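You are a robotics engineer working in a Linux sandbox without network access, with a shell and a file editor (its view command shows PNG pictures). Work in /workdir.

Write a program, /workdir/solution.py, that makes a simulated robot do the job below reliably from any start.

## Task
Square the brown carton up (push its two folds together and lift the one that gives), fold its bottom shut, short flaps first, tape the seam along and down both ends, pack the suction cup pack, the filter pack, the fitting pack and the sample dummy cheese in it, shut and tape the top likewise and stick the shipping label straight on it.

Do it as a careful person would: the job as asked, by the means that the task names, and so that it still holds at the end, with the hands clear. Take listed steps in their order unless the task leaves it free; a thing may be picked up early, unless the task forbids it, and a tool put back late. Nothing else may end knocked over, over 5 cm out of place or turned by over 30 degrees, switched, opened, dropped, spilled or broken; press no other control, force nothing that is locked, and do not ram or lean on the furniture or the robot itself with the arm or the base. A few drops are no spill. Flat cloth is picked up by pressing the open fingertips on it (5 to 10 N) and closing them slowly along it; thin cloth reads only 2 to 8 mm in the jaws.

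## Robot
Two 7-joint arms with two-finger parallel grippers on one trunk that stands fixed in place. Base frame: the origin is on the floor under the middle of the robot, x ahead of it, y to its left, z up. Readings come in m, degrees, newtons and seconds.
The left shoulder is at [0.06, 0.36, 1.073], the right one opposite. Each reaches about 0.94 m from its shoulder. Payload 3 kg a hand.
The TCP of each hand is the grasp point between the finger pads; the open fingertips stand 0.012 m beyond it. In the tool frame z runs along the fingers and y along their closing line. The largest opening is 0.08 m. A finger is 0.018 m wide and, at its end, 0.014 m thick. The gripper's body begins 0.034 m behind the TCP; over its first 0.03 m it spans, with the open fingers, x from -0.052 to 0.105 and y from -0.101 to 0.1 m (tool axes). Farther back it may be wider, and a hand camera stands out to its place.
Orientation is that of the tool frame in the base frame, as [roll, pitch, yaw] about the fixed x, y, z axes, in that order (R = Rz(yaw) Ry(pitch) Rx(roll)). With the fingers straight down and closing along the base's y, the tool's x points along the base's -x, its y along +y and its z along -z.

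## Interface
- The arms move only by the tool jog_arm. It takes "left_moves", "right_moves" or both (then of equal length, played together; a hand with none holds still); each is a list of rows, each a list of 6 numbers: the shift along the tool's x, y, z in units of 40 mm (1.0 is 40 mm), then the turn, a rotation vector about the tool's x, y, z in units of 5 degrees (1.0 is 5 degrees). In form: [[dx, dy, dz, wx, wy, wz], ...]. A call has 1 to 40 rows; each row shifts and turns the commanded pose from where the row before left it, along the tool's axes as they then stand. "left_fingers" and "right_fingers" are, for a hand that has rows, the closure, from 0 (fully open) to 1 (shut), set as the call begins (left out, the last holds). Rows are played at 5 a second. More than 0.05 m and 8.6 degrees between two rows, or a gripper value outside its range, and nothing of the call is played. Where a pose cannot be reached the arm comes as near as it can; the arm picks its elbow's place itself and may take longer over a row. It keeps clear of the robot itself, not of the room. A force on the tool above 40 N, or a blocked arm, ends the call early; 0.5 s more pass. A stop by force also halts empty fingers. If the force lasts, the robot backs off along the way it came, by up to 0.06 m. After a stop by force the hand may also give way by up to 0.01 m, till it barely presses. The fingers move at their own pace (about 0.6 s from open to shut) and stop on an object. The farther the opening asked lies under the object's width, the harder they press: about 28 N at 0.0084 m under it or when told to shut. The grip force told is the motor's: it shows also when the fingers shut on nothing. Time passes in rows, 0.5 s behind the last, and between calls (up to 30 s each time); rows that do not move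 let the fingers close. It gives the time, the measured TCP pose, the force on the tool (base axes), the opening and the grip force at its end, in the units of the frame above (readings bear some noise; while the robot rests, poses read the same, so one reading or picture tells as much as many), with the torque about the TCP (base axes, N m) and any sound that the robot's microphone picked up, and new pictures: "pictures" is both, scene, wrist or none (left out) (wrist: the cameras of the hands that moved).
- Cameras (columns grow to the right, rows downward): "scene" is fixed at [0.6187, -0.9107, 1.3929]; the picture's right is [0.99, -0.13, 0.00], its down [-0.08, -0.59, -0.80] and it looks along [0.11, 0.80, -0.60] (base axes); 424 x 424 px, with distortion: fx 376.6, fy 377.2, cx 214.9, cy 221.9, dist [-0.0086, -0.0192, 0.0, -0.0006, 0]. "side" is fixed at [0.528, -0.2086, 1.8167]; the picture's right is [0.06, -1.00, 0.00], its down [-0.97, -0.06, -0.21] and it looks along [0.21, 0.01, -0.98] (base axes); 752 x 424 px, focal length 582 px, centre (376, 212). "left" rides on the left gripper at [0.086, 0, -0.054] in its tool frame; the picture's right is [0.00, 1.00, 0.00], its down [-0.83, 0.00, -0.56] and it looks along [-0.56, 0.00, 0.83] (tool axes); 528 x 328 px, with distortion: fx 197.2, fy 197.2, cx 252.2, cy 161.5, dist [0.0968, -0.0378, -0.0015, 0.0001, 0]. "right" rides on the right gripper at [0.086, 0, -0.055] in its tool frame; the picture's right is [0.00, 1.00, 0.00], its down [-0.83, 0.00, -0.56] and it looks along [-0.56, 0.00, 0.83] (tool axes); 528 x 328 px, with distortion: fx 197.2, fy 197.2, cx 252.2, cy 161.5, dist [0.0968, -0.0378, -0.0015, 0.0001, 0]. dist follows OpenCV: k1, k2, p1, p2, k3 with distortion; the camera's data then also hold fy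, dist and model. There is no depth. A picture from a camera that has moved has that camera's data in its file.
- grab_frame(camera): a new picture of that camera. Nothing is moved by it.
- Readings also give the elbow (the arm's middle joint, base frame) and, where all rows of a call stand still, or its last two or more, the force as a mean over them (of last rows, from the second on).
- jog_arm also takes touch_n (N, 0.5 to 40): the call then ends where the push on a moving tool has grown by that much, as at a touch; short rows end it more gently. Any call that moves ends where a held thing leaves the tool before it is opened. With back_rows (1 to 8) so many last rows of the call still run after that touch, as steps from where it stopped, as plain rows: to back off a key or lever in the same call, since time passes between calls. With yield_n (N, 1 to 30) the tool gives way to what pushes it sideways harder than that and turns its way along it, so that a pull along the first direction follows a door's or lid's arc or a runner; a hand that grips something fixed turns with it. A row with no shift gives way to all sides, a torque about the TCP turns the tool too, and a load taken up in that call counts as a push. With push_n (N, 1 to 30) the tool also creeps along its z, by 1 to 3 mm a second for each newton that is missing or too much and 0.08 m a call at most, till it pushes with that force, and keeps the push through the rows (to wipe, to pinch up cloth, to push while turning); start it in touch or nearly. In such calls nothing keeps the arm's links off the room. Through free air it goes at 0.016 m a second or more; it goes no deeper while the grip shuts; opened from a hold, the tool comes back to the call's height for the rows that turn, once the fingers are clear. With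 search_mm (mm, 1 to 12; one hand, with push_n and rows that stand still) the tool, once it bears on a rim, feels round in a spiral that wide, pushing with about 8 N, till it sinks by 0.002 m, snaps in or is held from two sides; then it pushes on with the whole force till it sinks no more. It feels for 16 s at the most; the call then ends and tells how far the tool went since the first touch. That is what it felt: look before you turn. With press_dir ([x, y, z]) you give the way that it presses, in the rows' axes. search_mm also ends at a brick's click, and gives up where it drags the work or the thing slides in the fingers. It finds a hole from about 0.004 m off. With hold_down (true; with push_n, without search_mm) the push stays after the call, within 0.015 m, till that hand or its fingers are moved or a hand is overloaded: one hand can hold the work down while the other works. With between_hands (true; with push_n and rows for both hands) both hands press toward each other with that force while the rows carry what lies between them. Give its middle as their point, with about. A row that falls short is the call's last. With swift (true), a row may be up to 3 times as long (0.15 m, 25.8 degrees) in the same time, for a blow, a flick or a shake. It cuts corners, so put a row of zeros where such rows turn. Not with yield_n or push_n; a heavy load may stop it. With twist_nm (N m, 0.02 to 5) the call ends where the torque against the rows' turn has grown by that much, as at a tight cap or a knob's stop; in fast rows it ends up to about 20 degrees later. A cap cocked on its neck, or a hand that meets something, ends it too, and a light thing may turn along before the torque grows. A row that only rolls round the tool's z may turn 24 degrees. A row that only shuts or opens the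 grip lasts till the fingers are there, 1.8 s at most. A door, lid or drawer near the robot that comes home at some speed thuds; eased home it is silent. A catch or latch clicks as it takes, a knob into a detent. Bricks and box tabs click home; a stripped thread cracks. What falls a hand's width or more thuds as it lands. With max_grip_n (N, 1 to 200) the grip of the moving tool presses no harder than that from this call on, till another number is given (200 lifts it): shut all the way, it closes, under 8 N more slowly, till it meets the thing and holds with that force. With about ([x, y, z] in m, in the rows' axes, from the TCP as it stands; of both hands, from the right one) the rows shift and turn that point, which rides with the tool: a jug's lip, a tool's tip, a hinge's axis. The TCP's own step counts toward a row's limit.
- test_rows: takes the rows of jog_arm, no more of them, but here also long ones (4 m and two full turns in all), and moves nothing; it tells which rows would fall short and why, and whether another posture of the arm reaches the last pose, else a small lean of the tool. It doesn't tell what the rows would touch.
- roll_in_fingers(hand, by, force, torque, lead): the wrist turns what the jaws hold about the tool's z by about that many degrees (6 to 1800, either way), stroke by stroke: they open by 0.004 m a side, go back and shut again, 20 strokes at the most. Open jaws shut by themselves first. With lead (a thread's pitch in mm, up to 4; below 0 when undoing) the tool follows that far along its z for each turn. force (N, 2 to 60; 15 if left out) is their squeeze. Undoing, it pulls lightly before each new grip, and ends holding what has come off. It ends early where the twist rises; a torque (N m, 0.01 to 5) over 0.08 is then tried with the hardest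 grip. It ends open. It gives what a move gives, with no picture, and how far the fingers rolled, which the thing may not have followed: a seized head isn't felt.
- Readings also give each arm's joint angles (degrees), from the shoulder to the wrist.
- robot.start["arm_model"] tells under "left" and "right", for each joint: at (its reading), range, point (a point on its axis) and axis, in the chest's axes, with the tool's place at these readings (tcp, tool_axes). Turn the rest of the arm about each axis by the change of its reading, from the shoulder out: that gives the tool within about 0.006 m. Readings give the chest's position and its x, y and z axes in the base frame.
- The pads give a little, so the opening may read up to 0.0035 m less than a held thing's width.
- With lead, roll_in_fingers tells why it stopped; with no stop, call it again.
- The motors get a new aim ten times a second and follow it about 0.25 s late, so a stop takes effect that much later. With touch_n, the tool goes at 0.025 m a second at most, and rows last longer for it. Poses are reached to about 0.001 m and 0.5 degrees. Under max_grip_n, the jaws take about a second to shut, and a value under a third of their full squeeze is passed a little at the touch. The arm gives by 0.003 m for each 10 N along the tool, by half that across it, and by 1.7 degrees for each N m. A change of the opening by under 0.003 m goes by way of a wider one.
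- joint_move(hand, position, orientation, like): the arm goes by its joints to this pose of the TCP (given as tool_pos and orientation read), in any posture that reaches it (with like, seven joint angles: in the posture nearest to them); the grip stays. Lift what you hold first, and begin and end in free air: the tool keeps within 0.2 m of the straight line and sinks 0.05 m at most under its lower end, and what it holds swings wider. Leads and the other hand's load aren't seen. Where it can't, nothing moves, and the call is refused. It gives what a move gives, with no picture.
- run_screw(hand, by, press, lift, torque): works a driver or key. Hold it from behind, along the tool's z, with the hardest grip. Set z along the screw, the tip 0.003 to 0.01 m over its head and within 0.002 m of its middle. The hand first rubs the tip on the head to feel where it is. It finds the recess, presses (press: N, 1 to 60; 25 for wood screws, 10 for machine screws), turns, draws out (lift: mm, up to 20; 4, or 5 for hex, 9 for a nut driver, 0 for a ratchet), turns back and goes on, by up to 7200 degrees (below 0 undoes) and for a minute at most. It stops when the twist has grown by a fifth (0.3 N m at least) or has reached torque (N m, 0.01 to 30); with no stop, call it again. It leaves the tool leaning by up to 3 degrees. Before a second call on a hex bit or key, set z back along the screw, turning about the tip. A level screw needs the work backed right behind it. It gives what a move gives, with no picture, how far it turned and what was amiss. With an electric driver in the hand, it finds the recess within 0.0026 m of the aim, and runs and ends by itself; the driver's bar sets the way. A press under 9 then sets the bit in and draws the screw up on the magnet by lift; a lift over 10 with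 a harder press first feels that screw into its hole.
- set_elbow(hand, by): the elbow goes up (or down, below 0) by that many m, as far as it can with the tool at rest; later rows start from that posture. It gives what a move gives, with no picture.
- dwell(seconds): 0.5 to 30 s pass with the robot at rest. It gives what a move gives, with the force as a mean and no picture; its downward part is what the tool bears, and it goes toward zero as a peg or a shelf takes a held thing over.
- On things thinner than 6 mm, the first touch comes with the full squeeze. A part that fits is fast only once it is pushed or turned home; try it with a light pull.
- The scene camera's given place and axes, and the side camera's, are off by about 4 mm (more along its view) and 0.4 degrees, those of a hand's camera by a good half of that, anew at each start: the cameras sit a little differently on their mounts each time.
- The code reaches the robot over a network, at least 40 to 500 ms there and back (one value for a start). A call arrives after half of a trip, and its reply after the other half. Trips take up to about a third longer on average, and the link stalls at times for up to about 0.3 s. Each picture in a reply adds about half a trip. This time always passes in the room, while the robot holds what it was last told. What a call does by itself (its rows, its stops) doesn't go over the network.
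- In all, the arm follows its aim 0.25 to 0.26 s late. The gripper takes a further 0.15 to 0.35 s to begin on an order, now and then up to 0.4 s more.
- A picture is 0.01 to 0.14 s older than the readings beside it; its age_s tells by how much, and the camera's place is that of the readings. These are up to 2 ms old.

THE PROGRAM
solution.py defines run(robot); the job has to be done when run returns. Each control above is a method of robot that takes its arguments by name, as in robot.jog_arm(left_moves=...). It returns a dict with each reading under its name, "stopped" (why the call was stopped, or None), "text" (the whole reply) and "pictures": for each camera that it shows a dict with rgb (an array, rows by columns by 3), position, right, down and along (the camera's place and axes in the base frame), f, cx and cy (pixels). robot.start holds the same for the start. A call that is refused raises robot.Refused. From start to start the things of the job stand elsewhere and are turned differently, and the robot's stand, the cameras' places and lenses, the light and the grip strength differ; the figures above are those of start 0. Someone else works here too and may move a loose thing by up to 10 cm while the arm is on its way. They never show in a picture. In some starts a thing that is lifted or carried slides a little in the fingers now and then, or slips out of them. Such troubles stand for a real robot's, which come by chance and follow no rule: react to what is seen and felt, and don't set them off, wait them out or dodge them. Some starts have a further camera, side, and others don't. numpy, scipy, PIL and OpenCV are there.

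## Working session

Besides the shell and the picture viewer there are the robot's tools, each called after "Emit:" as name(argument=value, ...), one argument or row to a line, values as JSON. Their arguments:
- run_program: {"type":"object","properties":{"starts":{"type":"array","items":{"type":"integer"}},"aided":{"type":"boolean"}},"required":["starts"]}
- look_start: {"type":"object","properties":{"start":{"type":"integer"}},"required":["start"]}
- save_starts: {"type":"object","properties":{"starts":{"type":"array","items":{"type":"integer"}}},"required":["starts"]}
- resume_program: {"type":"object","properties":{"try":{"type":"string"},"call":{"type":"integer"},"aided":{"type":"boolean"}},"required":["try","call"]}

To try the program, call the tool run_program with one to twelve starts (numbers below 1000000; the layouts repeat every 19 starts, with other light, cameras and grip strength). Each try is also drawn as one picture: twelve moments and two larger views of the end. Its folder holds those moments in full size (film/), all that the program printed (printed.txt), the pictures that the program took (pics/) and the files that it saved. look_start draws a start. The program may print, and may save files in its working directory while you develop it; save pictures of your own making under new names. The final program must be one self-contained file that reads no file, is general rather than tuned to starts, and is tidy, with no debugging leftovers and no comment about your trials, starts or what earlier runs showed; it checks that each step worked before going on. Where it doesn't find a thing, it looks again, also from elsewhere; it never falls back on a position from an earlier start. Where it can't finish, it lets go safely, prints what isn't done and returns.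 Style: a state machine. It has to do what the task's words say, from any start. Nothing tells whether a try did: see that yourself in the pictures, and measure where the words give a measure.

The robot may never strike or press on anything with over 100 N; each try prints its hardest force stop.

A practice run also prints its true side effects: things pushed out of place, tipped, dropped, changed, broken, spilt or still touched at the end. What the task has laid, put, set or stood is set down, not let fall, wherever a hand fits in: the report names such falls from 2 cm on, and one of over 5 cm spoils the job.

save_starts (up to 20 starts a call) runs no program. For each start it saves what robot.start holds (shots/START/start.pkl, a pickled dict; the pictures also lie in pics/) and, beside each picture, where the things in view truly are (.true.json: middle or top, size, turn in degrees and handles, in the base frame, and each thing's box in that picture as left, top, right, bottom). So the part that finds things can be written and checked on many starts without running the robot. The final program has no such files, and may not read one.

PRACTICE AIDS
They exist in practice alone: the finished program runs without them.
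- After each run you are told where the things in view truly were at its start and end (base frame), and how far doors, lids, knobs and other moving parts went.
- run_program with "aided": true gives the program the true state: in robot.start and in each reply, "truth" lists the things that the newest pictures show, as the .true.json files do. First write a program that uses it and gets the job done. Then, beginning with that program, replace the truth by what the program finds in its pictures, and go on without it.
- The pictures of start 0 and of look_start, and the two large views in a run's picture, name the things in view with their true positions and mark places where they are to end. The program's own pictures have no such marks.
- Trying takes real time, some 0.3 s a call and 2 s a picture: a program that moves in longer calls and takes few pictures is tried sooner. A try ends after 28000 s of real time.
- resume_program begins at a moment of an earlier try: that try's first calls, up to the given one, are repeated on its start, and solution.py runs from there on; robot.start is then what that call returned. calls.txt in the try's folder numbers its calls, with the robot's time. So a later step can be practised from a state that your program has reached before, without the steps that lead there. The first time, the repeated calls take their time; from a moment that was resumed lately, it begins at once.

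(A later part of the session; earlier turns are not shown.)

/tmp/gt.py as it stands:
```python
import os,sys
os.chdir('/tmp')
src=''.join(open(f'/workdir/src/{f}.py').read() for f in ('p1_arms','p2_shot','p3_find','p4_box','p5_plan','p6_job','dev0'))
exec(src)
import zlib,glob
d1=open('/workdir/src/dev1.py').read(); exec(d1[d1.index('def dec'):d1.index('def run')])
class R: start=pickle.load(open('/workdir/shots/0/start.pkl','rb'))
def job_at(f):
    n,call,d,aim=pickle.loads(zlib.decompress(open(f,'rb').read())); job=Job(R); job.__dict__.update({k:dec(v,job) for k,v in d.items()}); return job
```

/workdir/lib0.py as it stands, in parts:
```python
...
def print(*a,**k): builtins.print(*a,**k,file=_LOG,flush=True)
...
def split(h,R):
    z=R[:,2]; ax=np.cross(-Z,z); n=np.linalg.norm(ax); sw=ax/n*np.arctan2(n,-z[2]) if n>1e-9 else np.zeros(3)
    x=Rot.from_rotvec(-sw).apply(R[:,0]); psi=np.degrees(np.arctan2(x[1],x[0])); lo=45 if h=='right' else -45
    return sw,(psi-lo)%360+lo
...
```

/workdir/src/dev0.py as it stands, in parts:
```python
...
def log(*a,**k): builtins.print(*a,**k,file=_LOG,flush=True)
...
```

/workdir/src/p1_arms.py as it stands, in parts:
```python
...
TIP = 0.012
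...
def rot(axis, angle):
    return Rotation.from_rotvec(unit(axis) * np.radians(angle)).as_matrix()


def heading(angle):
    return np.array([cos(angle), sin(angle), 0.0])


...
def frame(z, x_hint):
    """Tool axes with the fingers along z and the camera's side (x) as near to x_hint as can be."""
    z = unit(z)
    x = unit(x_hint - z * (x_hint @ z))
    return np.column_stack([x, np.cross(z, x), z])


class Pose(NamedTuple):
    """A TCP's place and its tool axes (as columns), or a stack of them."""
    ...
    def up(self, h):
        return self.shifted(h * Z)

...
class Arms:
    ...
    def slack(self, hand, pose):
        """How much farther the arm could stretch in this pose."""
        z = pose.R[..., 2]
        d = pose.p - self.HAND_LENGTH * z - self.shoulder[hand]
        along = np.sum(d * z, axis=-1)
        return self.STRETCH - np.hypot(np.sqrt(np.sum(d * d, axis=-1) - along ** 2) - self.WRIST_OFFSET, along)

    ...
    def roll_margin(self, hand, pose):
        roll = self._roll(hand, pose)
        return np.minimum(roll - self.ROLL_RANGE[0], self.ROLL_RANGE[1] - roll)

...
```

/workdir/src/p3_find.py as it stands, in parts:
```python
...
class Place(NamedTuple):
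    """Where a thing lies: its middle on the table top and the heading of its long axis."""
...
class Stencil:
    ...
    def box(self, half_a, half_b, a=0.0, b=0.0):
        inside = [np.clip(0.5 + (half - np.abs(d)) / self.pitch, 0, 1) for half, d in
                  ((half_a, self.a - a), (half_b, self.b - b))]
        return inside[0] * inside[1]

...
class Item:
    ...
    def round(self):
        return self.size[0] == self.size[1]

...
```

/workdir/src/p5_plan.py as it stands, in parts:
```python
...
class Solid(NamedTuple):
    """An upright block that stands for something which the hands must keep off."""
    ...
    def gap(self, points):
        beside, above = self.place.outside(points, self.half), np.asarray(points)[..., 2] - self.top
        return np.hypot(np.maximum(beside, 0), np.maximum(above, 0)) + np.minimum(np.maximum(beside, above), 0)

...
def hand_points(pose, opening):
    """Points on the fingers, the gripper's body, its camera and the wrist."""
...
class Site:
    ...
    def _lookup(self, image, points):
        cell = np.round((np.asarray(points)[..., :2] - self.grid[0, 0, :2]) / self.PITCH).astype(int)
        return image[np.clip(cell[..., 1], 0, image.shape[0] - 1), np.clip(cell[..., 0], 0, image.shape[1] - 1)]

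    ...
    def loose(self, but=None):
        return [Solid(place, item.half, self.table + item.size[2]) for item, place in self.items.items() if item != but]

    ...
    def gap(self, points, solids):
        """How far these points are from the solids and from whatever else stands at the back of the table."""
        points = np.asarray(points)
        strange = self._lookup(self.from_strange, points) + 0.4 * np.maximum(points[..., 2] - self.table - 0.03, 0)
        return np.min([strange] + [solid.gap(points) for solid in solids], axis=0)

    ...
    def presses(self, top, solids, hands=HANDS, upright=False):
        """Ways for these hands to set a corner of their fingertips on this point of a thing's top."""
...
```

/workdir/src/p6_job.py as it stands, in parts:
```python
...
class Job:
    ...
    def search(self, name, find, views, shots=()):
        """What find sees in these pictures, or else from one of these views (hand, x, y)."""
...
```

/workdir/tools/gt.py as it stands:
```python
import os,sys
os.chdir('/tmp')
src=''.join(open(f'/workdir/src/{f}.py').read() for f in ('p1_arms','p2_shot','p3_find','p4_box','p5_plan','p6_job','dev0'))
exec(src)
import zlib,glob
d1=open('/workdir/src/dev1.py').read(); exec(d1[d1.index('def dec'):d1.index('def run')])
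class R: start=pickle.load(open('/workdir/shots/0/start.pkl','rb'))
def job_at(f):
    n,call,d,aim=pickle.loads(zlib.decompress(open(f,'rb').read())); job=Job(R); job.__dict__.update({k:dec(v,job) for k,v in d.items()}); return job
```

```bash
cd /workdir && awk '/STATE aim_gun/,0' runs/073_start180/log.txt | cut -c1-150 | grep -v "look right" | head -40; echo; grep -n -B6 -A6 "force on the tool" runs/073_start176/log.txt | cut -c1-250 | head -16; sed -n '/def square_up/,/def spread_flaps/p' src/p6_job.py
```

```text
STATE aim_gun call 86 t=245 13:59:18
# 87 aim_gun:1916 t=252 R[0.761 -0.342 1.159] F[-0.4 1.7 1.4] w0.0000 g30 q[-39 30 38 81 34 74 69] STOP stopped in row 32 (right hand): the held thing
PRINT aim_gun: stopped in row 32 (right hand): the held thing left the tool; the commanded pose is now the measured one
STATE return_gun call 87 t=252 13:59:23
# 88 travel:1386 t=256 R[0.721 -0.519 0.991] F[0.6 0.4 1.2] w0.0800 g0 q[-33 42 30 72 -21 87 -2]
    find gun None None
# 90 travel:1386 t=258 R[0.662 -0.601 1.080] F[0.1 -0.1 0.4] w0.0800 g0 q[-41 30 28 76 -17 92 -12]
    find gun None None
# 92 travel:1386 t=260 R[0.724 -0.519 1.083] F[0.0 0.3 0.5] w0.0800 g0 q[-30 41 30 59 -21 99 -4]
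    find gun None None
# 94 travel:1386 t=263 R[0.670 -0.714 1.078] F[0.0 0.0 -0.2] w0.0800 g0 q[-40 45 24 50 -22 101 -22]
    find gun None None
STATE fetch_gun call 95 t=263 13:59:31
# 96 open_and_rise:1368 t=265 L[0.610 -0.193 0.929] F[-1.2 -0.1 15.0] w0.0750 g0 q[57 42 -12 85 -25 36 68]
# 97 open_and_rise:1370 t=266 L[0.590 -0.190 0.968] F[0.0 -0.3 0.5] w0.0761 g0 q[59 36 -12 89 -25 39 68]
# 98 travel:1386 t=270 L[0.662 0.184 1.081] F[-0.2 -0.3 -0.3] w0.0761 g0 q[23 24 -10 82 7 89 12]
# 99 travel:1386 t=273 R[0.702 -0.194 1.095] F[-0.3 -0.3 -0.6] w0.0800 g0 q[-10 37 37 66 -15 97 23]
    box [ 0.6836 -0.1914  0.9118] yaw -0.6 skew -0.4 score 0.52 ajar 0.018
# 101 travel:1386 t=275 R[0.738 -0.182 1.069] F[-0.5 -0.1 0.2] w0.0800 g0 q[-4 47 34 52 -18 100 23]
# 103 travel:1386 t=279 R[0.800 -0.289 1.081] F[0.3 -0.2 -0.1] w0.0800 g0 q[-11 47 39 54 -42 92 -70]
# 105 travel:1386 t=282 R[0.757 -0.313 1.074] F[0.5 -0.7 -0.1] w0.0800 g0 q[-11 46 29 51 -18 102 11]
# 107 travel:1386 t=284 R[0.622 -0.392 1.081] F[0.5 -0.2 0.2] w0.0800 g0 q[-35 14 36 100 -8 84 3]
# 109 travel:1386 t=287 R[0.684 -0.579 1.082] F[-0.4 0.1 0.4] w0.0800 g0 q[-36 34 26 70 -17 95 -11]
    fallen gun ('roll', array([ 0.965, -0.387,  0.77 ]), 'handle', array([ 0.965, -0.257,  0.766]), -78, -1) None
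# 111 travel:1386 t=295 L[0.685 -0.079 0.873] F[-0.1 -0.6 -1.0] w0.0800 g0 q[16 47 18 87 50 36 -103] R[0.682 -0.302 0.873] F[-0.3 -0.4 -1.0] w0.0800 g
# 112 squeeze:2136 t=297 L[0.685 -0.099 0.873] F[0.3 1.4 0.9] w0.0800 g0 q[18 49 18 84 48 36 -100] R[0.684 -0.286 0.873] F[0.5 -1.9 0.1] w0.0801 g1 q[
# 113 shift_box:2079 t=300 L[0.639 -0.075 0.874] F[0.2 -0.6 0.2] w0.0800 g0 q[14 41 23 99 54 30 -108] R[0.640 -0.305 0.873] F[-0.8 0.1 0.3] w0.0800 g0
# 114 travel:1386 t=304 L[0.663 0.179 1.082] F[0.4 0.8 -0.4] w0.0800 g0 q[20 24 -5 82 6 89 14] R[0.665 -0.600 1.081] F[0.0 -0.8 -0.7] w0.0800 g0 q[-42
STATE fetch_gun call 114 t=304 13:59:50
# 115 travel:1386 t=307 R[0.643 -0.191 1.095] F[0.1 1.0 0.0] w0.0800 g0 q[-20 25 44 87 -11 89 24]
    box [ 0.639  -0.1916  0.9118] yaw -0.2 skew -0.4 score 0.56 ajar 0.018
# 117 travel:1386 t=309 R[0.737 -0.183 1.069] F[-1.3 -1.0 0.5] w0.0800 g0 q[-5 48 37 52 -20 101 24]
# 119 travel:1386 t=313 R[0.799 -0.288 1.082] F[-0.2 0.1 0.3] w0.0800 g0 q[-12 48 41 54 -44 92 -69]
# 121 travel:1386 t=316 R[0.758 -0.312 1.073] F[0.0 0.1 -0.3] w0.0800 g0 q[-14 48 35 50 -22 103 13]
# 123 travel:1386 t=319 R[0.622 -0.394 1.082] F[-0.5 1.2 0.2] w0.0800 g0 q[-42 15 43 99 -10 85 4]
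# 125 travel:1386 t=321 R[0.681 -0.580 1.083] F[-0.9 -0.5 -0.3] w0.0800 g0 q[-42 35 35 70 -22 95 -8]
    fallen gun ('roll', array([ 0.963, -0.387,  0.77 ]), 'handle', array([ 0.967, -0.257,  0.765]), -80, -1) None
PRINT fetch_gun: the right hand can't get at the fallen tape gun
# 127 open_and_rise:1368 t=326 R[0.682 -0.580 1.083] F[0.8 -0.6 0.3] w0.0800 g0 q[-42 35 35 70 -22 95 -8]
# 128 travel:1386 t=327 R[0.663 -0.599 1.081] F[-0.3 0.4 -0.3] w0.0800 g0 q[-45 32 35 75 -21 93 -11]

82-# 59 look right ['lay_straight', 'look_from']
83-    find brown carton at 0.659 -0.285 yaw -92 score 1.29
84-STATE square_up call 59 t=128 13:58:15
85-# 60 travel:1386 t=134 L[0.667 -0.088 0.781] F[-0.8 -1.0 -0.5] w0.0482 g0 q[22 62 21 68 -23 54 -45] R[0.654 -0.486 0.782] F[0.5 -0.4 -0.6] w0.0478 g0 q[-6 39 -10 107 38 45 48]
86-# 61 reach_in:1410 t=136 L[0.665 -0.090 0.755] F[-0.1 0.4 -0.2] w0.0482 g0 q[23 65 21 66 -23 53 -45] R[0.652 -0.488 0.755] F[0.9 -0.1 -0.1] w0.0478 g0 q[-7 42 -9 106 39 43 46]
87-# 62 square_up:1655 t=139 R[0.653 -0.467 0.755] F[0.9 -8.6 -0.5] w0.0478 g0 q[-5 42 -8 108 40 42 48]
88:# 63 square_up:1676 t=144 L[0.665 -0.092 0.776] F[0.1 3.0 -1.0] w0.0482 g0 q[18 61 24 73 -21 46 -48] R[0.655 -0.435 0.853] F[-2.1 -2.3 0.6] w0.0478 g0 q[6 29 -16 114 26 42 64] STOP stopped in row 19 (right hand): the force on the tool passed its l
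89:PRINT square_up: stopped in row 19 (right hand): the force on the tool passed its limit at 40 N (the readings are from after the stop); the commanded pose is now the measured one
90-# 64 open_and_rise:1368 t=146 R[0.655 -0.435 0.854] F[-0.4 -1.1 0.1] w0.0678 g0 q[6 28 -16 114 26 42 64]
91-# 65 open_and_rise:1370 t=147 R[0.655 -0.441 0.908] F[0.1 -0.1 -0.6] w0.0678 g0 q[7 23 -18 114 22 48 67]
92-# 66 travel:1386 t=151 R[0.664 -0.602 1.080] F[-0.2 0.2 0.2] w0.0678 g0 q[-10 29 -14 75 1 90 -23]
93-# 67 open_and_rise:1368 t=153 L[0.665 -0.092 0.777] F[-0.3 0.5 0.5] w0.0681 g0 q[18 61 24 73 -21 46 -48]
94-# 68 open_and_rise:1370 t=154 L[0.664 -0.086 0.830] F[-0.8 -0.5 0.2] w0.0681 g0 q[17 55 26 77 -20 49 -48]
95-# 69 travel:1386 t=158 L[0.663 0.180 1.083] F[0.0 0.6 0.3] w0.0681 g0 q[6 24 12 82 -1 89 18]
    def square_up(self):
        """Pushes the two folds together and lifts the right one, till the carton lies open on its front wall."""
        arms, sheet = self.arms, self.site.carton
        u = sheet.along

        def axes(lean):
            return pointing(sheet.p, u, 90 - lean).R

        left, right = Pose(sheet.at(-0.196, 0, 0.015), axes(0)), Pose(sheet.at(0.202, 0, 0.017), axes(-20))
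        self.travel(left=left.up(0.025), right=right.up(0.025), lf=0.4, rf=0.4)
        self.reach_in(left=left, right=right)
        arms.press("right", 9, rows=14, toward=-u)
        left, right = arms.pose("left"), arms.pose("right")
        if abs((right.p - left.p) @ u - 0.3805) > 0.008:
            raise Setback("the fingers are not at the carton's folds")
        fold = at_height(left.p + 0.0095 * u, self.table + 0.005)
        offsets = left.R.T @ (left.p - fold), right.R.T @ (right.p - fold - 0.36 * u)

        def both(shear, lift, left_lean, right_lean, shift):
            """The carton opened by shear, standing on its lowest fold with its front wall raised by lift."""
            low = fold + (0.21 + shift) * u
            ends = (low + 0.21 * (Z * sin(lift) - u * cos(lift)),
                    low + 0.15 * (u * cos(shear - lift) + Z * sin(shear - lift)))
            squeeze = 0.0015 * unit(ends[1] - ends[0])
            return [Pose(end + side * squeeze + axes(lean) @ offset, axes(lean))
                    for end, side, lean, offset in zip(ends, (1, -1), (left_lean, -right_lean), offsets)]

        opening = [(10, 0, 0, 20), (20, 0, 0, 16), (30, 0, 0, 12), (40, 2, 3, 10), (50, 10, 10, 10), (60, 18, 16, 12),
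                   (75, 28, 22, 15), (90, 35, 28, 18), (105, 38, 34, 18), (118, 40, 40, 18)]
        easing = [(105, 38, 36, 15), (95, 30, 32, 12), (86, 21, 29, 12), (78, 13, 27, 12), (72, 7, 25, 12)]
        steps = [both(*row, 0.001 * max(row[0] - 40, 0)) for row in opening] + [both(*row, 0.078) for row in easing]
        for part in (steps[:5], steps[5:]):
            arms.move(*zip(*part), step=0.008, turn=3)
            if part[0] is steps[0] and (arms.force("right") - arms.force("left")) @ u < 3:
                raise Setback("the carton has slipped from between the hands")
        left, right = steps[-1]
        arms.move(left=left.shifted(-0.012 * u), right=right.shifted(0.025 * u), step=0.004)
        self.cruise = self.table + 0.25
        self.lying = Place(at_height(fold + 0.183 * u, self.table), sheet.yaw)
        return self.stand_up

    def stand_up(self):
        """Takes the opened carton by its upper bottom flap and stands it on its top flaps."""
        arms, lying = self.arms, self.lying
        u, v = lying.along, lying.across
        grip = Pose(lying.at(0.002, -0.107, 0.138), rot(Z, -22) @ frame(v, -u))
        self.travel(right=resting("right"), left=grip.shifted(-0.05 * v), lf=0.3)
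        self.reach_in(left=grip)
        self.load = Grip("left", None, 0.003)
        arms.grip("left", 1)
        self.check_card("left")
        end = self.spot.at(-0.034, 0.068)
        way = [grip.up(0.015)]
        for f in np.linspace(0.1, 1, 10):
            tip, turn = 90 * min(f / 0.7, 1), max(f - 0.3, 0) / 0.7
            middle = grip.p + f * (end - grip.p)
            height = self.table + 0.231 * sin(tip) + 0.137 * cos(tip) + 0.015
            way.append(Pose(at_height(middle, height), rot(Z, -turn * lying.yaw) @ rot(-u, tip) @ grip.R))
        arms.go("left", way, step=0.015, turn=4)
        self.check_card("left")
        arms.go("left", way[-1].up(-0.022), touch_n=2.5, step=0.003)
        arms.grip("left", 0.5)
        self.load = None
        arms.go("left", arms.aim["left"].shifted(-0.05 * arms.aim["left"].R[:, 2]))
        self.cruise = self.table + 0.31
        self.box, self.skew = Place(self.spot.at(0.015, 0, self.RIM[False]), 0.0), -27.0
        return self.true_up

    def check_card(self, hand):
        if not 0.0015 < self.arms.width(hand) < 0.0065:
            raise Setback(f"the {hand} hand doesn't hold a flap")

    def true_up(self):
        """Pinches both long flaps and shears the standing carton till it stays square, at its spot."""
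        arms, spot = self.arms, self.spot
        self.see_box()
        box, shear = self.box, self.skew
        if abs(shear) < 3.5 and norm((box.p - spot.p)[:2]) < 0.012 and abs(box.yaw) < 4:
            self.done("square the carton up")
            return self.spread_flaps
        if self.tries["true_up"] > 7:
            raise Setback("the carton doesn't stay square")

        def pinches(place, skew, lift=0.0):
            half = self.WIDTH / 2 * heading(place.yaw + 90 + skew)
            left = pointing(place.at(-0.076, 0, 0.05 + lift) + half, place.along, 66)
            return left, pointing(place.at(0.08, 0, 0.05 + lift) - half, -place.along, 92)

        def sheared(skew, lift=0.005):
            return pinches(Place(at_height(spot.p, box.p[2]) - self.WIDTH / 2 * max(sin(skew), 0) * X, 0.0), skew, lift)

        left, right = pinches(box, shear)
        self.travel(left=arms.within_reach("left", left.up(0.045)), right=right.up(0.045), lf=0.55, rf=0.55)
        self.reach_in(left=left, right=right, force=3)
        arms.move(left=[left] * 4, right=[right] * 4, lf=1, rf=1)
        for hand in HANDS:
            self.check_card(hand)
        beyond = 44 if shear < -9 else np.clip(-3 * shear, -12, 16) if abs(shear) > 3 else 0
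        arms.move(*zip(pinches(box, shear, 0.005), *map(sheared, np.linspace(shear, beyond, 9))), step=0.01, turn=3)
        arms.wait(12)
        arms.move(*zip(*map(sheared, np.linspace(beyond, 1, 7)), sheared(1, -0.001)), step=0.01, turn=3)
        arms.move(*([pose] * 4 for pose in sheared(1, -0.001)), lf=0.65, rf=0.65)
        arms.move(*(arms.within_reach(hand, pose) for hand, pose in zip(HANDS, sheared(1, 0.05))), step=0.015)
        self.box, self.skew = Place(at_height(spot.p, box.p[2]), 0.0), 0.0
        return self.true_up

    # ------------------------------------------------------------ shutting the flaps

    def spread_flaps(self):
```

View /workdir/runs/073_start180/film.png

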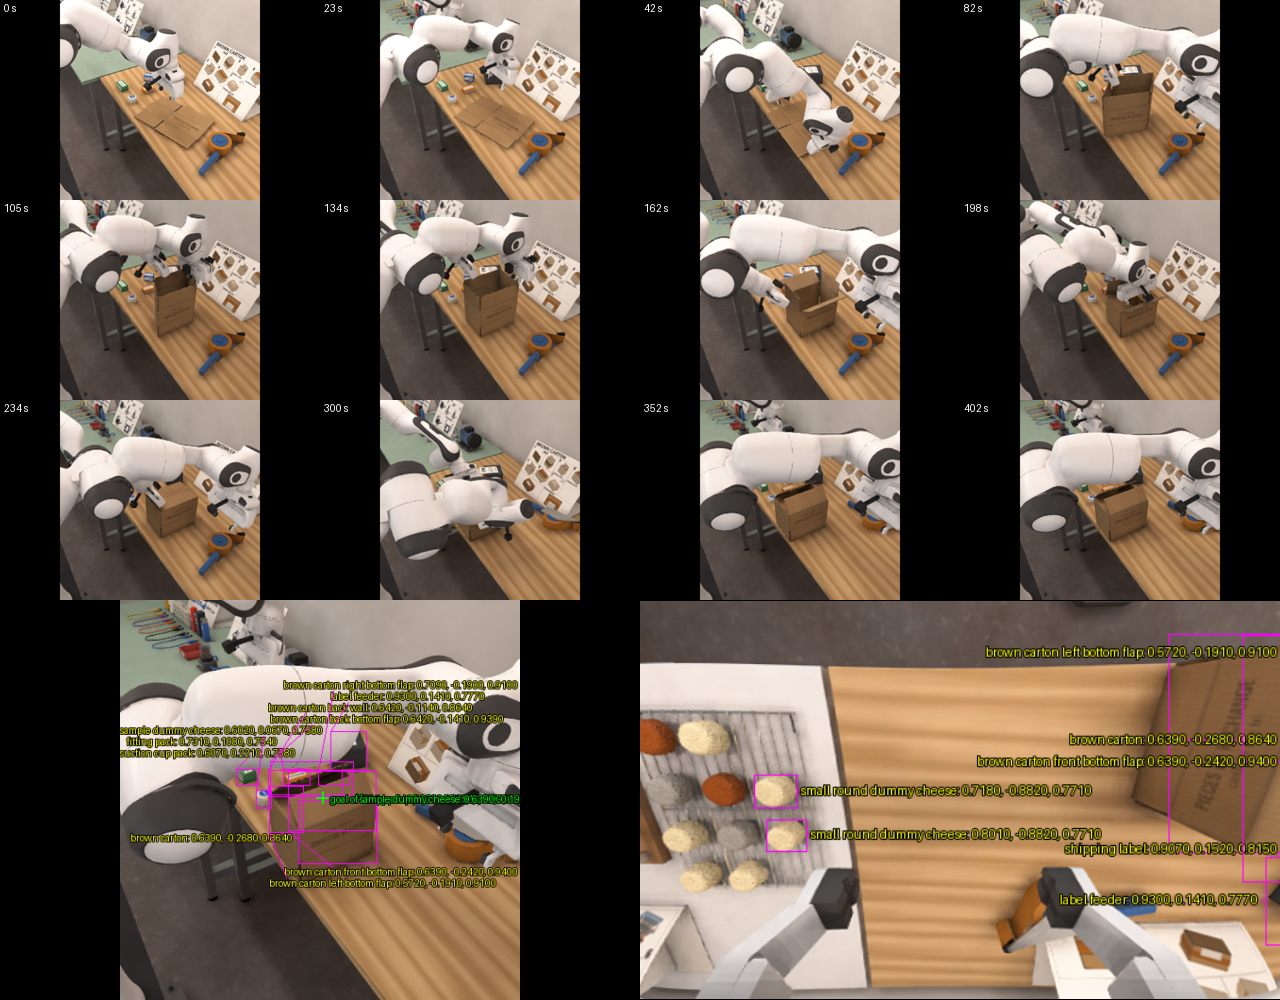

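```bash
cd /workdir && cat > /tmp/falls.py <<'E'
import re,glob
seen=set()
for f in sorted(glob.glob('/workdir/runs/0[4-9]*_start*/log.txt')):
    L=open(f).read().splitlines(); st=None
    for i,l in enumerate(L):
        if l.startswith('STATE'): st=l.split()[1]
        if l.startswith('#') and 'held thing left' in l and ('gun' in st or 'tape' in st):
            p=re.search(r'R\[(.*?)\]',l); row=re.search(r'row (\d+)',l).group(1); res=''
            for m in L[i:i+70]:
                if 'find gun (' in m or 'fallen gun' in m: res=re.sub(r'array|np.float64|[\[\]\(\)\',]','',m).split(); res=' '.join(res[:13 if 'fallen' in m else 6]); break
            key=(f.split('start')[1],st,row)
            if key in seen: continue
            seen.add(key)
            if not st.startswith('take_gun'): print(f.split('/')[3],st,row,p and p.group(1),'->',res, 'DONE' if 'job is done' in L[-2] else '')
E
python3 - < /tmp/falls.py
```

```text
052_start72 aim_gun 10 0.729 -0.575 1.145 -> find gun 0.5723 -0.6908 0.7397 -13.7 DONE
053_start77 aim_gun 8 0.697 -0.696 1.091 -> find gun 0.6275 -0.7369 0.7402 -8.0 
053_start79 return_gun 19 0.691 -0.489 1.116 ->  
053_start82 return_gun 15 0.675 -0.455 1.166 ->  
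055_start91 aim_gun_top 7 0.717 -0.461 0.927 -> find gun 0.6407 -0.581 0.7399 1.3 DONE
055_start93 tape_far_half 9 0.799 -0.220 1.139 ->  
055_start97 aim_gun 7 0.671 -0.479 0.922 -> find gun 0.606 -0.6142 0.7399 11.6 DONE
055_start97 return_gun_top 1 0.682 -0.614 0.859 -> find gun 0.6541 -0.643 0.7399 20.9 DONE
055_start98 aim_gun_top 8 0.674 -0.583 0.903 -> find gun 0.7013 -0.6942 0.7399 15.0 DONE
056_start93 fetch_gun 28 0.736 -0.562 1.069 -> fallen gun 0.563 -0.317 -12 -1 0.567 -0.305 0.76 -5.0 176 
056_start93 aim_gun 8 0.667 -0.433 0.936 -> find gun 0.6543 -0.5109 0.7397 -9.7 
058_start103 aim_gun 18 0.758 -0.358 1.011 -> fallen gun 0.707 -0.395 43 -1 None DONE
058_start103 aim_gun_top 10 0.684 -0.506 0.920 -> find gun 0.7068 -0.6233 0.74 19.0 DONE
058_start107 return_gun 1 0.681 -0.624 0.859 -> find gun 0.663 -0.6105 0.74 -21.4 DONE
058_start113 aim_gun_top 13 0.673 -0.460 0.951 -> find gun 0.6548 -0.5505 0.7401 -2.9 DONE
058_start114 aim_gun 9 0.670 -0.412 0.950 -> find gun 0.5626 -0.5664 0.7399 12.2 
063_start118 aim_gun_top 8 0.706 -0.490 0.916 -> find gun 0.7145 -0.7013 0.7399 35.5 DONE
063_start119 return_gun 20 0.678 -0.375 1.015 -> fallen gun None None 
064_start100 return_gun 6 0.679 -0.403 0.996 -> fallen gun roll 0.689 -0.335 0.794 handle 0.816 -0.309 0.773 -168 0 0.817 
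064_start93 return_gun 20 0.667 -0.346 1.009 -> fallen gun roll 0.89 -0.526 0.77 handle 0.958 -0.414 0.765 -110 -1 0.959 
064_start94 aim_gun 1 0.832 -0.197 1.076 -> fallen gun roll 0.971 -0.082 0.767 handle 1.072 0. 0.767 -153 1 0.8 
064_start95 return_gun 13 0.638 -0.462 0.941 -> find gun 0.6376 -0.5024 0.7397 26.6 
064_start96 aim_gun 7 0.739 -0.549 0.916 -> find gun 0.7143 -0.6932 0.7398 -4.4 
065_start129 aim_gun_top 15 0.729 -0.373 1.000 -> fallen gun roll 0.865 -0.305 0.77 handle 0.743 -0.353 0.769 33 -1 None DONE
065_start132 return_gun 40 0.673 -0.654 0.859 -> find gun 0.6477 -0.6867 0.7399 24.5 DONE
067_start139 return_gun 25 0.664 -0.506 0.962 -> find gun 0.4801 -0.5043 0.7404 -2.1 
067_start144 aim_gun 15 0.730 -0.384 1.000 -> fallen gun roll 0.897 -0.306 0.77 handle 0.767 -0.32 0.769 18 -1 None DONE
068_start156 return_gun_top 3 0.733 -0.613 0.855 -> find gun 0.6931 -0.6766 0.7399 12.8 DONE
072_start152 return_gun_top 22 0.642 -0.395 0.959 -> find gun 0.5098 -0.3179 0.74 -31.6 DONE
072_start165 return_gun_top 35 0.730 -0.481 0.884 -> find gun 0.7133 -0.3819 0.7399 -36.8 DONE
073_start180 aim_gun 32 0.761 -0.342 1.159 -> fallen gun roll 0.965 -0.387 0.77 handle 0.965 -0.257 0.766 -78 -1 None 
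```

```bash
cd /workdir; ls runs/073_start180 | grep "state_1\|shot_1[12]" | head -20; cat > /tmp/x.py <<'E'
exec(open('/tmp/gt.py').read())
job=job_at(glob.glob('/workdir/runs/073_start180/state_114*')[0]); site=copy(job.site); box=job.box; site.gun=None
roll=np.array([.963,-.387,.77]); gun=Place(np.array([.967,-.257,.74]),-80.)
solids = site.loose() + [Solid(box, (0.11, 0.08), box.p[2] + 0.03)]
for dx in (0,-.02,-.035,-.045):
    top=roll+[dx,0,.03]
    builtins.print(dx,'strange',site._lookup(site.from_strange,top),len(site.presses(top,solids,['right'],True)))
    for lean in (22,32,44,55,65):
        best=None
        for toward in range(0,360,30):
            for spin in range(0,360,30):
                R = rot(heading(toward), lean) @ frame(-Z, heading(spin))
                corner = np.array([*(-np.clip(10 * R[2, :2], -1, 1) * (0.009, 0.016)), TIP]); p=Pose(top-R@corner,R)
                s=min(job.arms.slack('right',p),job.arms.slack('right',p.up(.09))); g=site.gap(hand_points(p,.004),solids).min()-.005; m=job.arms.roll_margin('right',p)
                t=(min(s,g,(m-14)/1000),round(float(s),3),round(float(g),3),round(float(m)),toward,spin)
                best=max(best,t) if best else t
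        builtins.print('   lean',lean,best[1:])
E
python3 - < /tmp/x.py; sed -n '/class Arms/,/def _take/p' src/p1_arms.py; cat vt.py | head -30
```

```text
shot_110_right.pkl
shot_116_right.pkl
shot_118_right.pkl
shot_120_right.pkl
shot_122_right.pkl
shot_124_right.pkl
shot_126_right.pkl
state_114_fetch_gun.pkl
state_129_fetch_gun.pkl
state_144_fetch_gun.pkl
state_158_fetch_gun.pkl
0 strange 0.049987793 0
   lean 22 (-0.041, 0.045, 121, 270, 180)
   lean 32 (-0.018, 0.046, 121, 270, 180)
   lean 44 (-0.001, 0.052, 121, 270, 180)
   lean 55 (0.004, 0.053, 121, 270, 180)
   lean 65 (0.008, 0.048, 121, 240, 180)
-0.02 strange 0.070007324 31
   lean 22 (-0.021, 0.065, 121, 270, 180)
   lean 32 (0.002, 0.066, 121, 270, 180)
   lean 44 (0.019, 0.072, 121, 270, 180)
   lean 55 (0.023, 0.071, 121, 270, 180)
   lean 65 (0.027, 0.028, 121, 240, 180)
-0.035 strange 0.08502197 53
   lean 22 (-0.007, 0.08, 121, 270, 180)
   lean 32 (0.017, 0.081, 121, 270, 180)
   lean 44 (0.033, 0.073, 121, 270, 180)
   lean 55 (0.037, 0.069, 121, 270, 180)
   lean 65 (0.04, 0.075, 120, 300, 180)
-0.045 strange 0.0949707 64
   lean 22 (0.003, 0.09, 121, 270, 180)
   lean 32 (0.026, 0.085, 121, 270, 180)
   lean 44 (0.043, 0.07, 121, 270, 180)
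   lean 55 (0.047, 0.068, 121, 270, 180)
   lean 65 (0.05, 0.068, 120, 300, 180)
class Arms:
    """Moves the two arms along lists of poses and keeps their newest readings."""

    STRETCH, WRIST_OFFSET, HAND_LENGTH = 0.712, 0.088, 0.21
    ROLL_RANGE = (-209.0, 119.0)

    def __init__(self, robot):
        self.robot = robot
        self.reply = robot.start
        self.heard = []
        chest = np.array(robot.start["chest position"])
        self.shoulder = {h: chest + np.array([0.06, 0.36 * SIDE[h], 0.0]) for h in HANDS}
        self.aim = {h: self.pose(h) for h in HANDS}

    def pose(self, hand):
        R = Rotation.from_euler("xyz", self.reply[hand + "_orientation"], degrees=True).as_matrix()
        return Pose(np.array(self.reply[hand + "_tool_pos"], float), R)

    def force(self, hand):
        return np.array(self.reply[hand + "_contact_force"], float)

    def width(self, hand):
        return self.reply[hand + "_grip_width"]

    def joints(self, hand):
        return np.array(self.reply[hand + "_joint angles"], float)

    def slack(self, hand, pose):
        """How much farther the arm could stretch in this pose."""
        z = pose.R[..., 2]
        d = pose.p - self.HAND_LENGTH * z - self.shoulder[hand]
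        along = np.sum(d * z, axis=-1)
        return self.STRETCH - np.hypot(np.sqrt(np.sum(d * d, axis=-1) - along ** 2) - self.WRIST_OFFSET, along)

    def forearm(self, hand, poses):
        """Points from the wrist toward the shoulder, above which the forearm lies."""
        wrists = poses.p - self.HAND_LENGTH * poses.R[..., 2]
        return np.linspace(wrists, 0.6 * wrists + 0.4 * self.shoulder[hand], 6)

    def within_reach(self, hand, pose):
        """The pose, drawn in toward the shoulder if the arm would fall short of it."""
        while self.slack(hand, pose) < 0.006:
            pose = pose.shifted(0.003 * unit(self.shoulder[hand] + 0.2 * pose.R[:, 2] - pose.p))
        return pose

    def _roll(self, hand, pose):
        """About the angle that the arm's last joint takes."""
        x, z = pose.R[..., 0], pose.R[..., 2]
        spin = azimuth(x + z * x[..., 2:] / (1 - z[..., 2:]))
        middle = np.mean(self.ROLL_RANGE)
        return middle + wrap(SIDE[hand] * (spin - 180 - azimuth(pose.p - self.shoulder[hand])) - middle)

    def roll_margin(self, hand, pose):
        roll = self._roll(hand, pose)
        return np.minimum(roll - self.ROLL_RANGE[0], self.ROLL_RANGE[1] - roll)

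    @staticmethod
    def _lean(pose):
        """The rotation vector that takes fingers from straight down to this pose's direction."""
        axis = np.cross(-Z, pose.R[:, 2])
        return unit(axis) * np.arctan2(norm(axis), -pose.R[2, 2]) if norm(axis) > 1e-9 else np.zeros(3)

    def between(self, hand, a, b, f):
        """A pose part of the way from a to b, turning the way round that the wrist allows."""
        p = a.p + (b.p - a.p) * f
        turn = Rotation.from_matrix(a.R.T @ b.R)
        if turn.magnitude() < 0.6:
            return Pose(p, a.R @ Rotation.from_rotvec(turn.as_rotvec() * f).as_matrix())
        roll = (1 - f) * self._roll(hand, a) + f * self._roll(hand, b)
        spin = SIDE[hand] * roll + 180 + azimuth(p - self.shoulder[hand])
        lean = Rotation.from_rotvec((1 - f) * self._lean(a) + f * self._lean(b)).as_matrix()
        return Pose(p, lean @ frame(-Z, heading(spin)))

    def _rows_needed(self, hand, a, b, step, turn):
        axes = [self.between(hand, a, b, f).R for f in np.linspace(0, 1, 9)]
        angle = 8 * max(np.degrees(Rotation.from_matrix(r.T @ s).magnitude()) for r, s in zip(axes, axes[1:]))
        return max(1, int(np.ceil(max(norm(b.p - a.p) / step, angle / turn) - 0.02)))

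    @staticmethod
    def _rows(start, poses):
        rows = []
        for a, b in zip([start] + poses, poses):
            turn = np.degrees(Rotation.from_matrix(a.R.T @ b.R).as_rotvec())
            rows.append([float(v) for v in (*(a.R.T @ (b.p - a.p) / 0.04), *(turn / 5))])
        return rows

    def _take(self, reply):
import glob,pickle,json,os
for f in ('p1_arms','p2_shot','p3_find','p4_box'):
    if os.path.exists(f'/workdir/src/{f}.py'): exec(open(f'/workdir/src/{f}.py').read())
np.set_printoptions(precision=3, suppress=True, linewidth=200)
def truth(s):
    d={}
    for f in sorted(glob.glob(f'/workdir/shots/{s}/pics/*.true.json')):
        for x in json.load(open(f))['things']: d[x['name']]=x
    return d
def starts(): return sorted(int(x) for x in os.listdir('/workdir/shots'))
def alltruth():
    T={}
    for s in starts(): T.setdefault(s%19,{}).update(truth(s))
    return T
def startshots(s,cal=True):
    D=pickle.load(open(f'/workdir/shots/{s}/start.pkl','rb')); d=D['pictures']; out=[]
    for h in HANDS:
        tool=Pose(np.array(D[h+'_tool_pos']),Rotation.from_euler('xyz',D[h+'_orientation'],degrees=True).as_matrix())
        S=Shot(d[h],tool); S=Shot(d[h],tool,S.find_mount(S) if cal else (0,0,0)); out.append(S.balance(S.wood(.74)))
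    return out
def load(f):
    p=pickle.load(open(f,'rb')); p['rgb']=cv2.imdecode(p['rgb'],1)
    if 'tool' in p: tool=Pose(*p['tool'])
    else:
        R=np.array([p[k] for k in('right','down','along')]).T@Shot.AXES; tool=Pose(np.array(p['position'])-R@Shot.PLACE,R)
    S=Shot(p,tool,p.get('mount',(0,0,0)))
    if 'mount' not in p: S=Shot(p,tool,S.find_mount(S))
    S.truth=p['truth']; S.caller=p['caller']; S.name=f; S.tool=tool; S.extra=p.get('extra')
    return S.balance(p['wood'] if 'wood' in p else S.wood(.74))
def gridpts(c,yaw,hx,hy,res):
```

```bash
cd /workdir && ls && wc -l src/*.py && grep -n "def gun_push" -A60 src/p5_plan.py
```

```text
__pycache__
build.py
camu.py
e0.py
e1.py
exp_square.py
k1.py
kin.py
l.sh
layouts.py
lg.sh
lib0.py
mont.py
pics
runs
shots
solution.py
solution_066.py
src
src_bak_0200
src_bak_0300
src_bak_0330
src_bak_0410
src_bak_0510
src_bak_0610
src_bak_072
src_bak_0750
src_bak_1245
src_bak_1330
src_bak_2330
start0
tools
v
vt.py
    48 src/dev0.py
   114 src/dev1.py
   272 src/p1_arms.py
   130 src/p2_shot.py
   312 src/p3_find.py
    62 src/p4_box.py
   409 src/p5_plan.py
  1149 src/p6_job.py
    23 src/t1.py
  2519 total
351:    def gun_push(self, pose, gun, face, goal, solids):
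352-        """A press on a fallen gun, and the hand's way that tips it off its edge or slides it into the open; or None."""
353-        def handy(spot):
354-            place = Place(spot - 0.09 * gun.along, gun.yaw)
355-            on_table = self._lookup(self.inset, [place.at(0.03), place.at(0.128)]).min() > 0.04
356-            in_reach = self.arms.slack("right", pointing(place.at(-0.02, 0, 0.05), place.along, 90)) > -0.02
357-            return on_table and in_reach and self.gun_turn(place, face or 1, goal, solids, 0.008)
358-
359-        def room_to_fall(way):
360-            spot = at_height(pose.p + 0.1 * way, self.table)
361-            return min(self.gap(spot, solids), self._lookup(self.inset, spot), 0.05) - 0.05 * norm(spot - goal)
362-
363-        spots = sorted(level_grid(goal, (0.12, 0.09), 0.015).reshape(-1, 3), key=lambda spot: norm(spot - goal))
364-        step = next(filter(handy, spots), goal) - gun.at(0.09)
365-        slide = [f * step[1] * Y + max(3 * f - 2, 0) * step[0] * X for f in np.linspace(0, 1, 7)]
366-        tip = np.outer(np.linspace(0, 0.1, 7), max((-pose.R[:, 2], pose.R[:, 2]), key=room_to_fall))
367-        roll, roller = pose.p - 0.007 * abs(face) * pose.R[:, 1], pose.p + pose.R @ GunModel.ROLLER
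368-        options = [(roll + 0.03 * Z, slide), (roller + 0.03 * Z, slide)]
369-        for top, shifts in options if face else [(roll + 0.054 * Z, tip), (roller + 0.012 * Z, slide)]:
370-            for grip in self.presses(top, solids, ["right"], upright=True):
371-                way = [grip.pose.shifted(shift) for shift in shifts]
372-                forearm = self.gap(self.arms.forearm("right", stack(way)), solids).min()
373-                if forearm > 0.055 and self.room("right", stack(way), grip.opening, solids).min() > 0:
374-                    return grip, way
375-        return None
376-
377-    def gun_turn(self, gun, face, goal, solids, spare=0.0):
378-        """A pinch at the end of a fallen gun's handle, the gun's place at goal with its hub up, and the hand there."""
379-        def pinch(place, tilt, camera):
380-            axes = frame(place.along * sin(tilt) - Z * cos(tilt), camera * place.along)
381-            return Pose(place.at(-0.041, 0, 0.024), axes)
382-
383-        head = block(gun, (0.05, 0.25), (-0.085, 0.085), self.table + 0.06)
384-        for yaw, camera, tilt in product((0, -25), (-face, face), (12, 26, 0, -15)):
385-            place = Place(goal - 0.09 * heading(yaw), yaw)
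386-            start, end = pinch(gun, tilt, camera), pinch(place, 15, camera * face)
387-            room = (self.room("right", stack([start]), 0.05, solids + [head]),
388-                    self.room("right", stack([end]), 0.05, solids))
389-            if np.min(room) > spare and self.arms.slack("right", start) > spare:
390-                return Grip("right", start, 0.024), place, end
391-        return None
392-
393-    def label_grip(self, hand):
394-        """The pose that pinches the label's overhanging edge from the front."""
395-        way = self.label.along
396-        return Pose(self.label.at(-0.054, 0, 0.084), frame(way * cos(38) - Z * sin(38), SIDE[hand] * self.label.across))
397-
398-    def label_plan(self, box, spare):
399-        """The hand that fetches the label, and where the shut carton must stand so that both hands get at it."""
400-        for shift in np.arange(0, 0.34, 0.02):
401-            moved = Place(box.p + shift * Y, box.yaw)
402-            solid = block(moved, (-0.11, 0.11), (-0.08, 0.08), box.p[2] + 0.003)
403-            for hand in HANDS:
404-                pose, presser = self.label_grip(hand), OTHER[hand]
405-                way = stack([pose, pose.shifted(-0.04 * self.label.along), pose.up(0.06)])
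406-                if (self.arms.slack(hand, way).min() > 0.003 and solid.gap(hand_points(way, 0.04)).min() > 0.008
407-                        and self.arms.slack(presser, on_label(label_place(moved), presser, 0.042, 0.025)) > spare):
408-                    return hand, moved
409-        raise Setback("no hand can get at the label")
```

```bash
cd /workdir && cat /tmp/gt.py; cat /tmp/ed.py; ls runs/073_start180 | head -80; cat runs/073_start180/printed.txt | tail -30
```

```text
import os,sys
os.chdir('/tmp')
src=''.join(open(f'/workdir/src/{f}.py').read() for f in ('p1_arms','p2_shot','p3_find','p4_box','p5_plan','p6_job','dev0'))
exec(src)
import zlib,glob
d1=open('/workdir/src/dev1.py').read(); exec(d1[d1.index('def dec'):d1.index('def run')])
class R: start=pickle.load(open('/workdir/shots/0/start.pkl','rb'))
def job_at(f):
    n,call,d,aim=pickle.loads(zlib.decompress(open(f,'rb').read())); job=Job(R); job.__dict__.update({k:dec(v,job) for k,v in d.items()}); return job
def sub(f,a,b,n=1):
    s=open(f).read(); assert s.count(a)>=1,(f,a); assert n!=1 or s.count(a)==1,(f,a,s.count(a)); open(f,'w').write(s.replace(a,b))
def between(f,a,b,new):
    s=open(f).read(); i=s.index(a); j=s.index(b,i+1) if b else len(s); open(f,'w').write(s[:i]+new+s[j:])
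A,S,F,B,P,J,D=['/workdir/src/'+n+'.py' for n in 'p1_arms p2_shot p3_find p4_box p5_plan p6_job dev1'.split()]
calls.txt
film
film.png
log.txt
pics
printed.txt
shot_004_right.pkl
shot_005_left.pkl
shot_007_right.pkl
shot_012_right.pkl
shot_019_right.pkl
shot_037_right.pkl
shot_048_right.pkl
shot_080_right.pkl
shot_082_right.pkl
shot_089_right.pkl
shot_091_right.pkl
shot_093_right.pkl
shot_095_right.pkl
shot_100_right.pkl
shot_102_right.pkl
shot_104_right.pkl
shot_106_right.pkl
shot_108_right.pkl
shot_110_right.pkl
shot_116_right.pkl
shot_118_right.pkl
shot_120_right.pkl
shot_122_right.pkl
shot_124_right.pkl
shot_126_right.pkl
shot_131_right.pkl
shot_133_right.pkl
shot_135_right.pkl
shot_137_right.pkl
shot_139_right.pkl
shot_141_right.pkl
shot_146_right.pkl
shot_148_right.pkl
shot_150_right.pkl
shot_152_right.pkl
shot_154_right.pkl
shot_156_right.pkl
shot_160_right.pkl
shot_162_right.pkl
shot_164_right.pkl
shot_166_right.pkl
shot_168_right.pkl
shot_170_right.pkl
solution.py
state_000_survey.pkl
state_010_clear_room.pkl
state_010_lay_straight.pkl
state_017_lay_straight.pkl
state_019_square_up.pkl
state_025_stand_up.pkl
state_033_true_up.pkl
state_045_true_up.pkl
state_048_spread_flaps.pkl
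state_052_fold_short_flaps.pkl
state_064_fold_left_flap.pkl
state_070_fold_right_flap.pkl
state_074_hold_flaps.pkl
state_078_see_seam.pkl
state_080_take_gun.pkl
state_086_aim_gun.pkl
state_087_return_gun.pkl
state_095_fetch_gun.pkl
state_114_fetch_gun.pkl
state_129_fetch_gun.pkl
state_144_fetch_gun.pkl
state_158_fetch_gun.pkl
aim_gun: stopped in row 32 (right hand): the held thing left the tool; the commanded pose is now the measured one
fetch_gun: the right hand can't get at the fallen tape gun
fetch_gun: the right hand can't get at the fallen tape gun
fetch_gun: the right hand can't get at the fallen tape gun
fetch_gun: the right hand can't get at the fallen tape gun
Not done: shut and tape its bottom; pack the suction cup pack; pack the filter pack; pack the fitting pack; pack the sample dummy cheese; shut and tape its top; stick the label on; put the tape gun back
```

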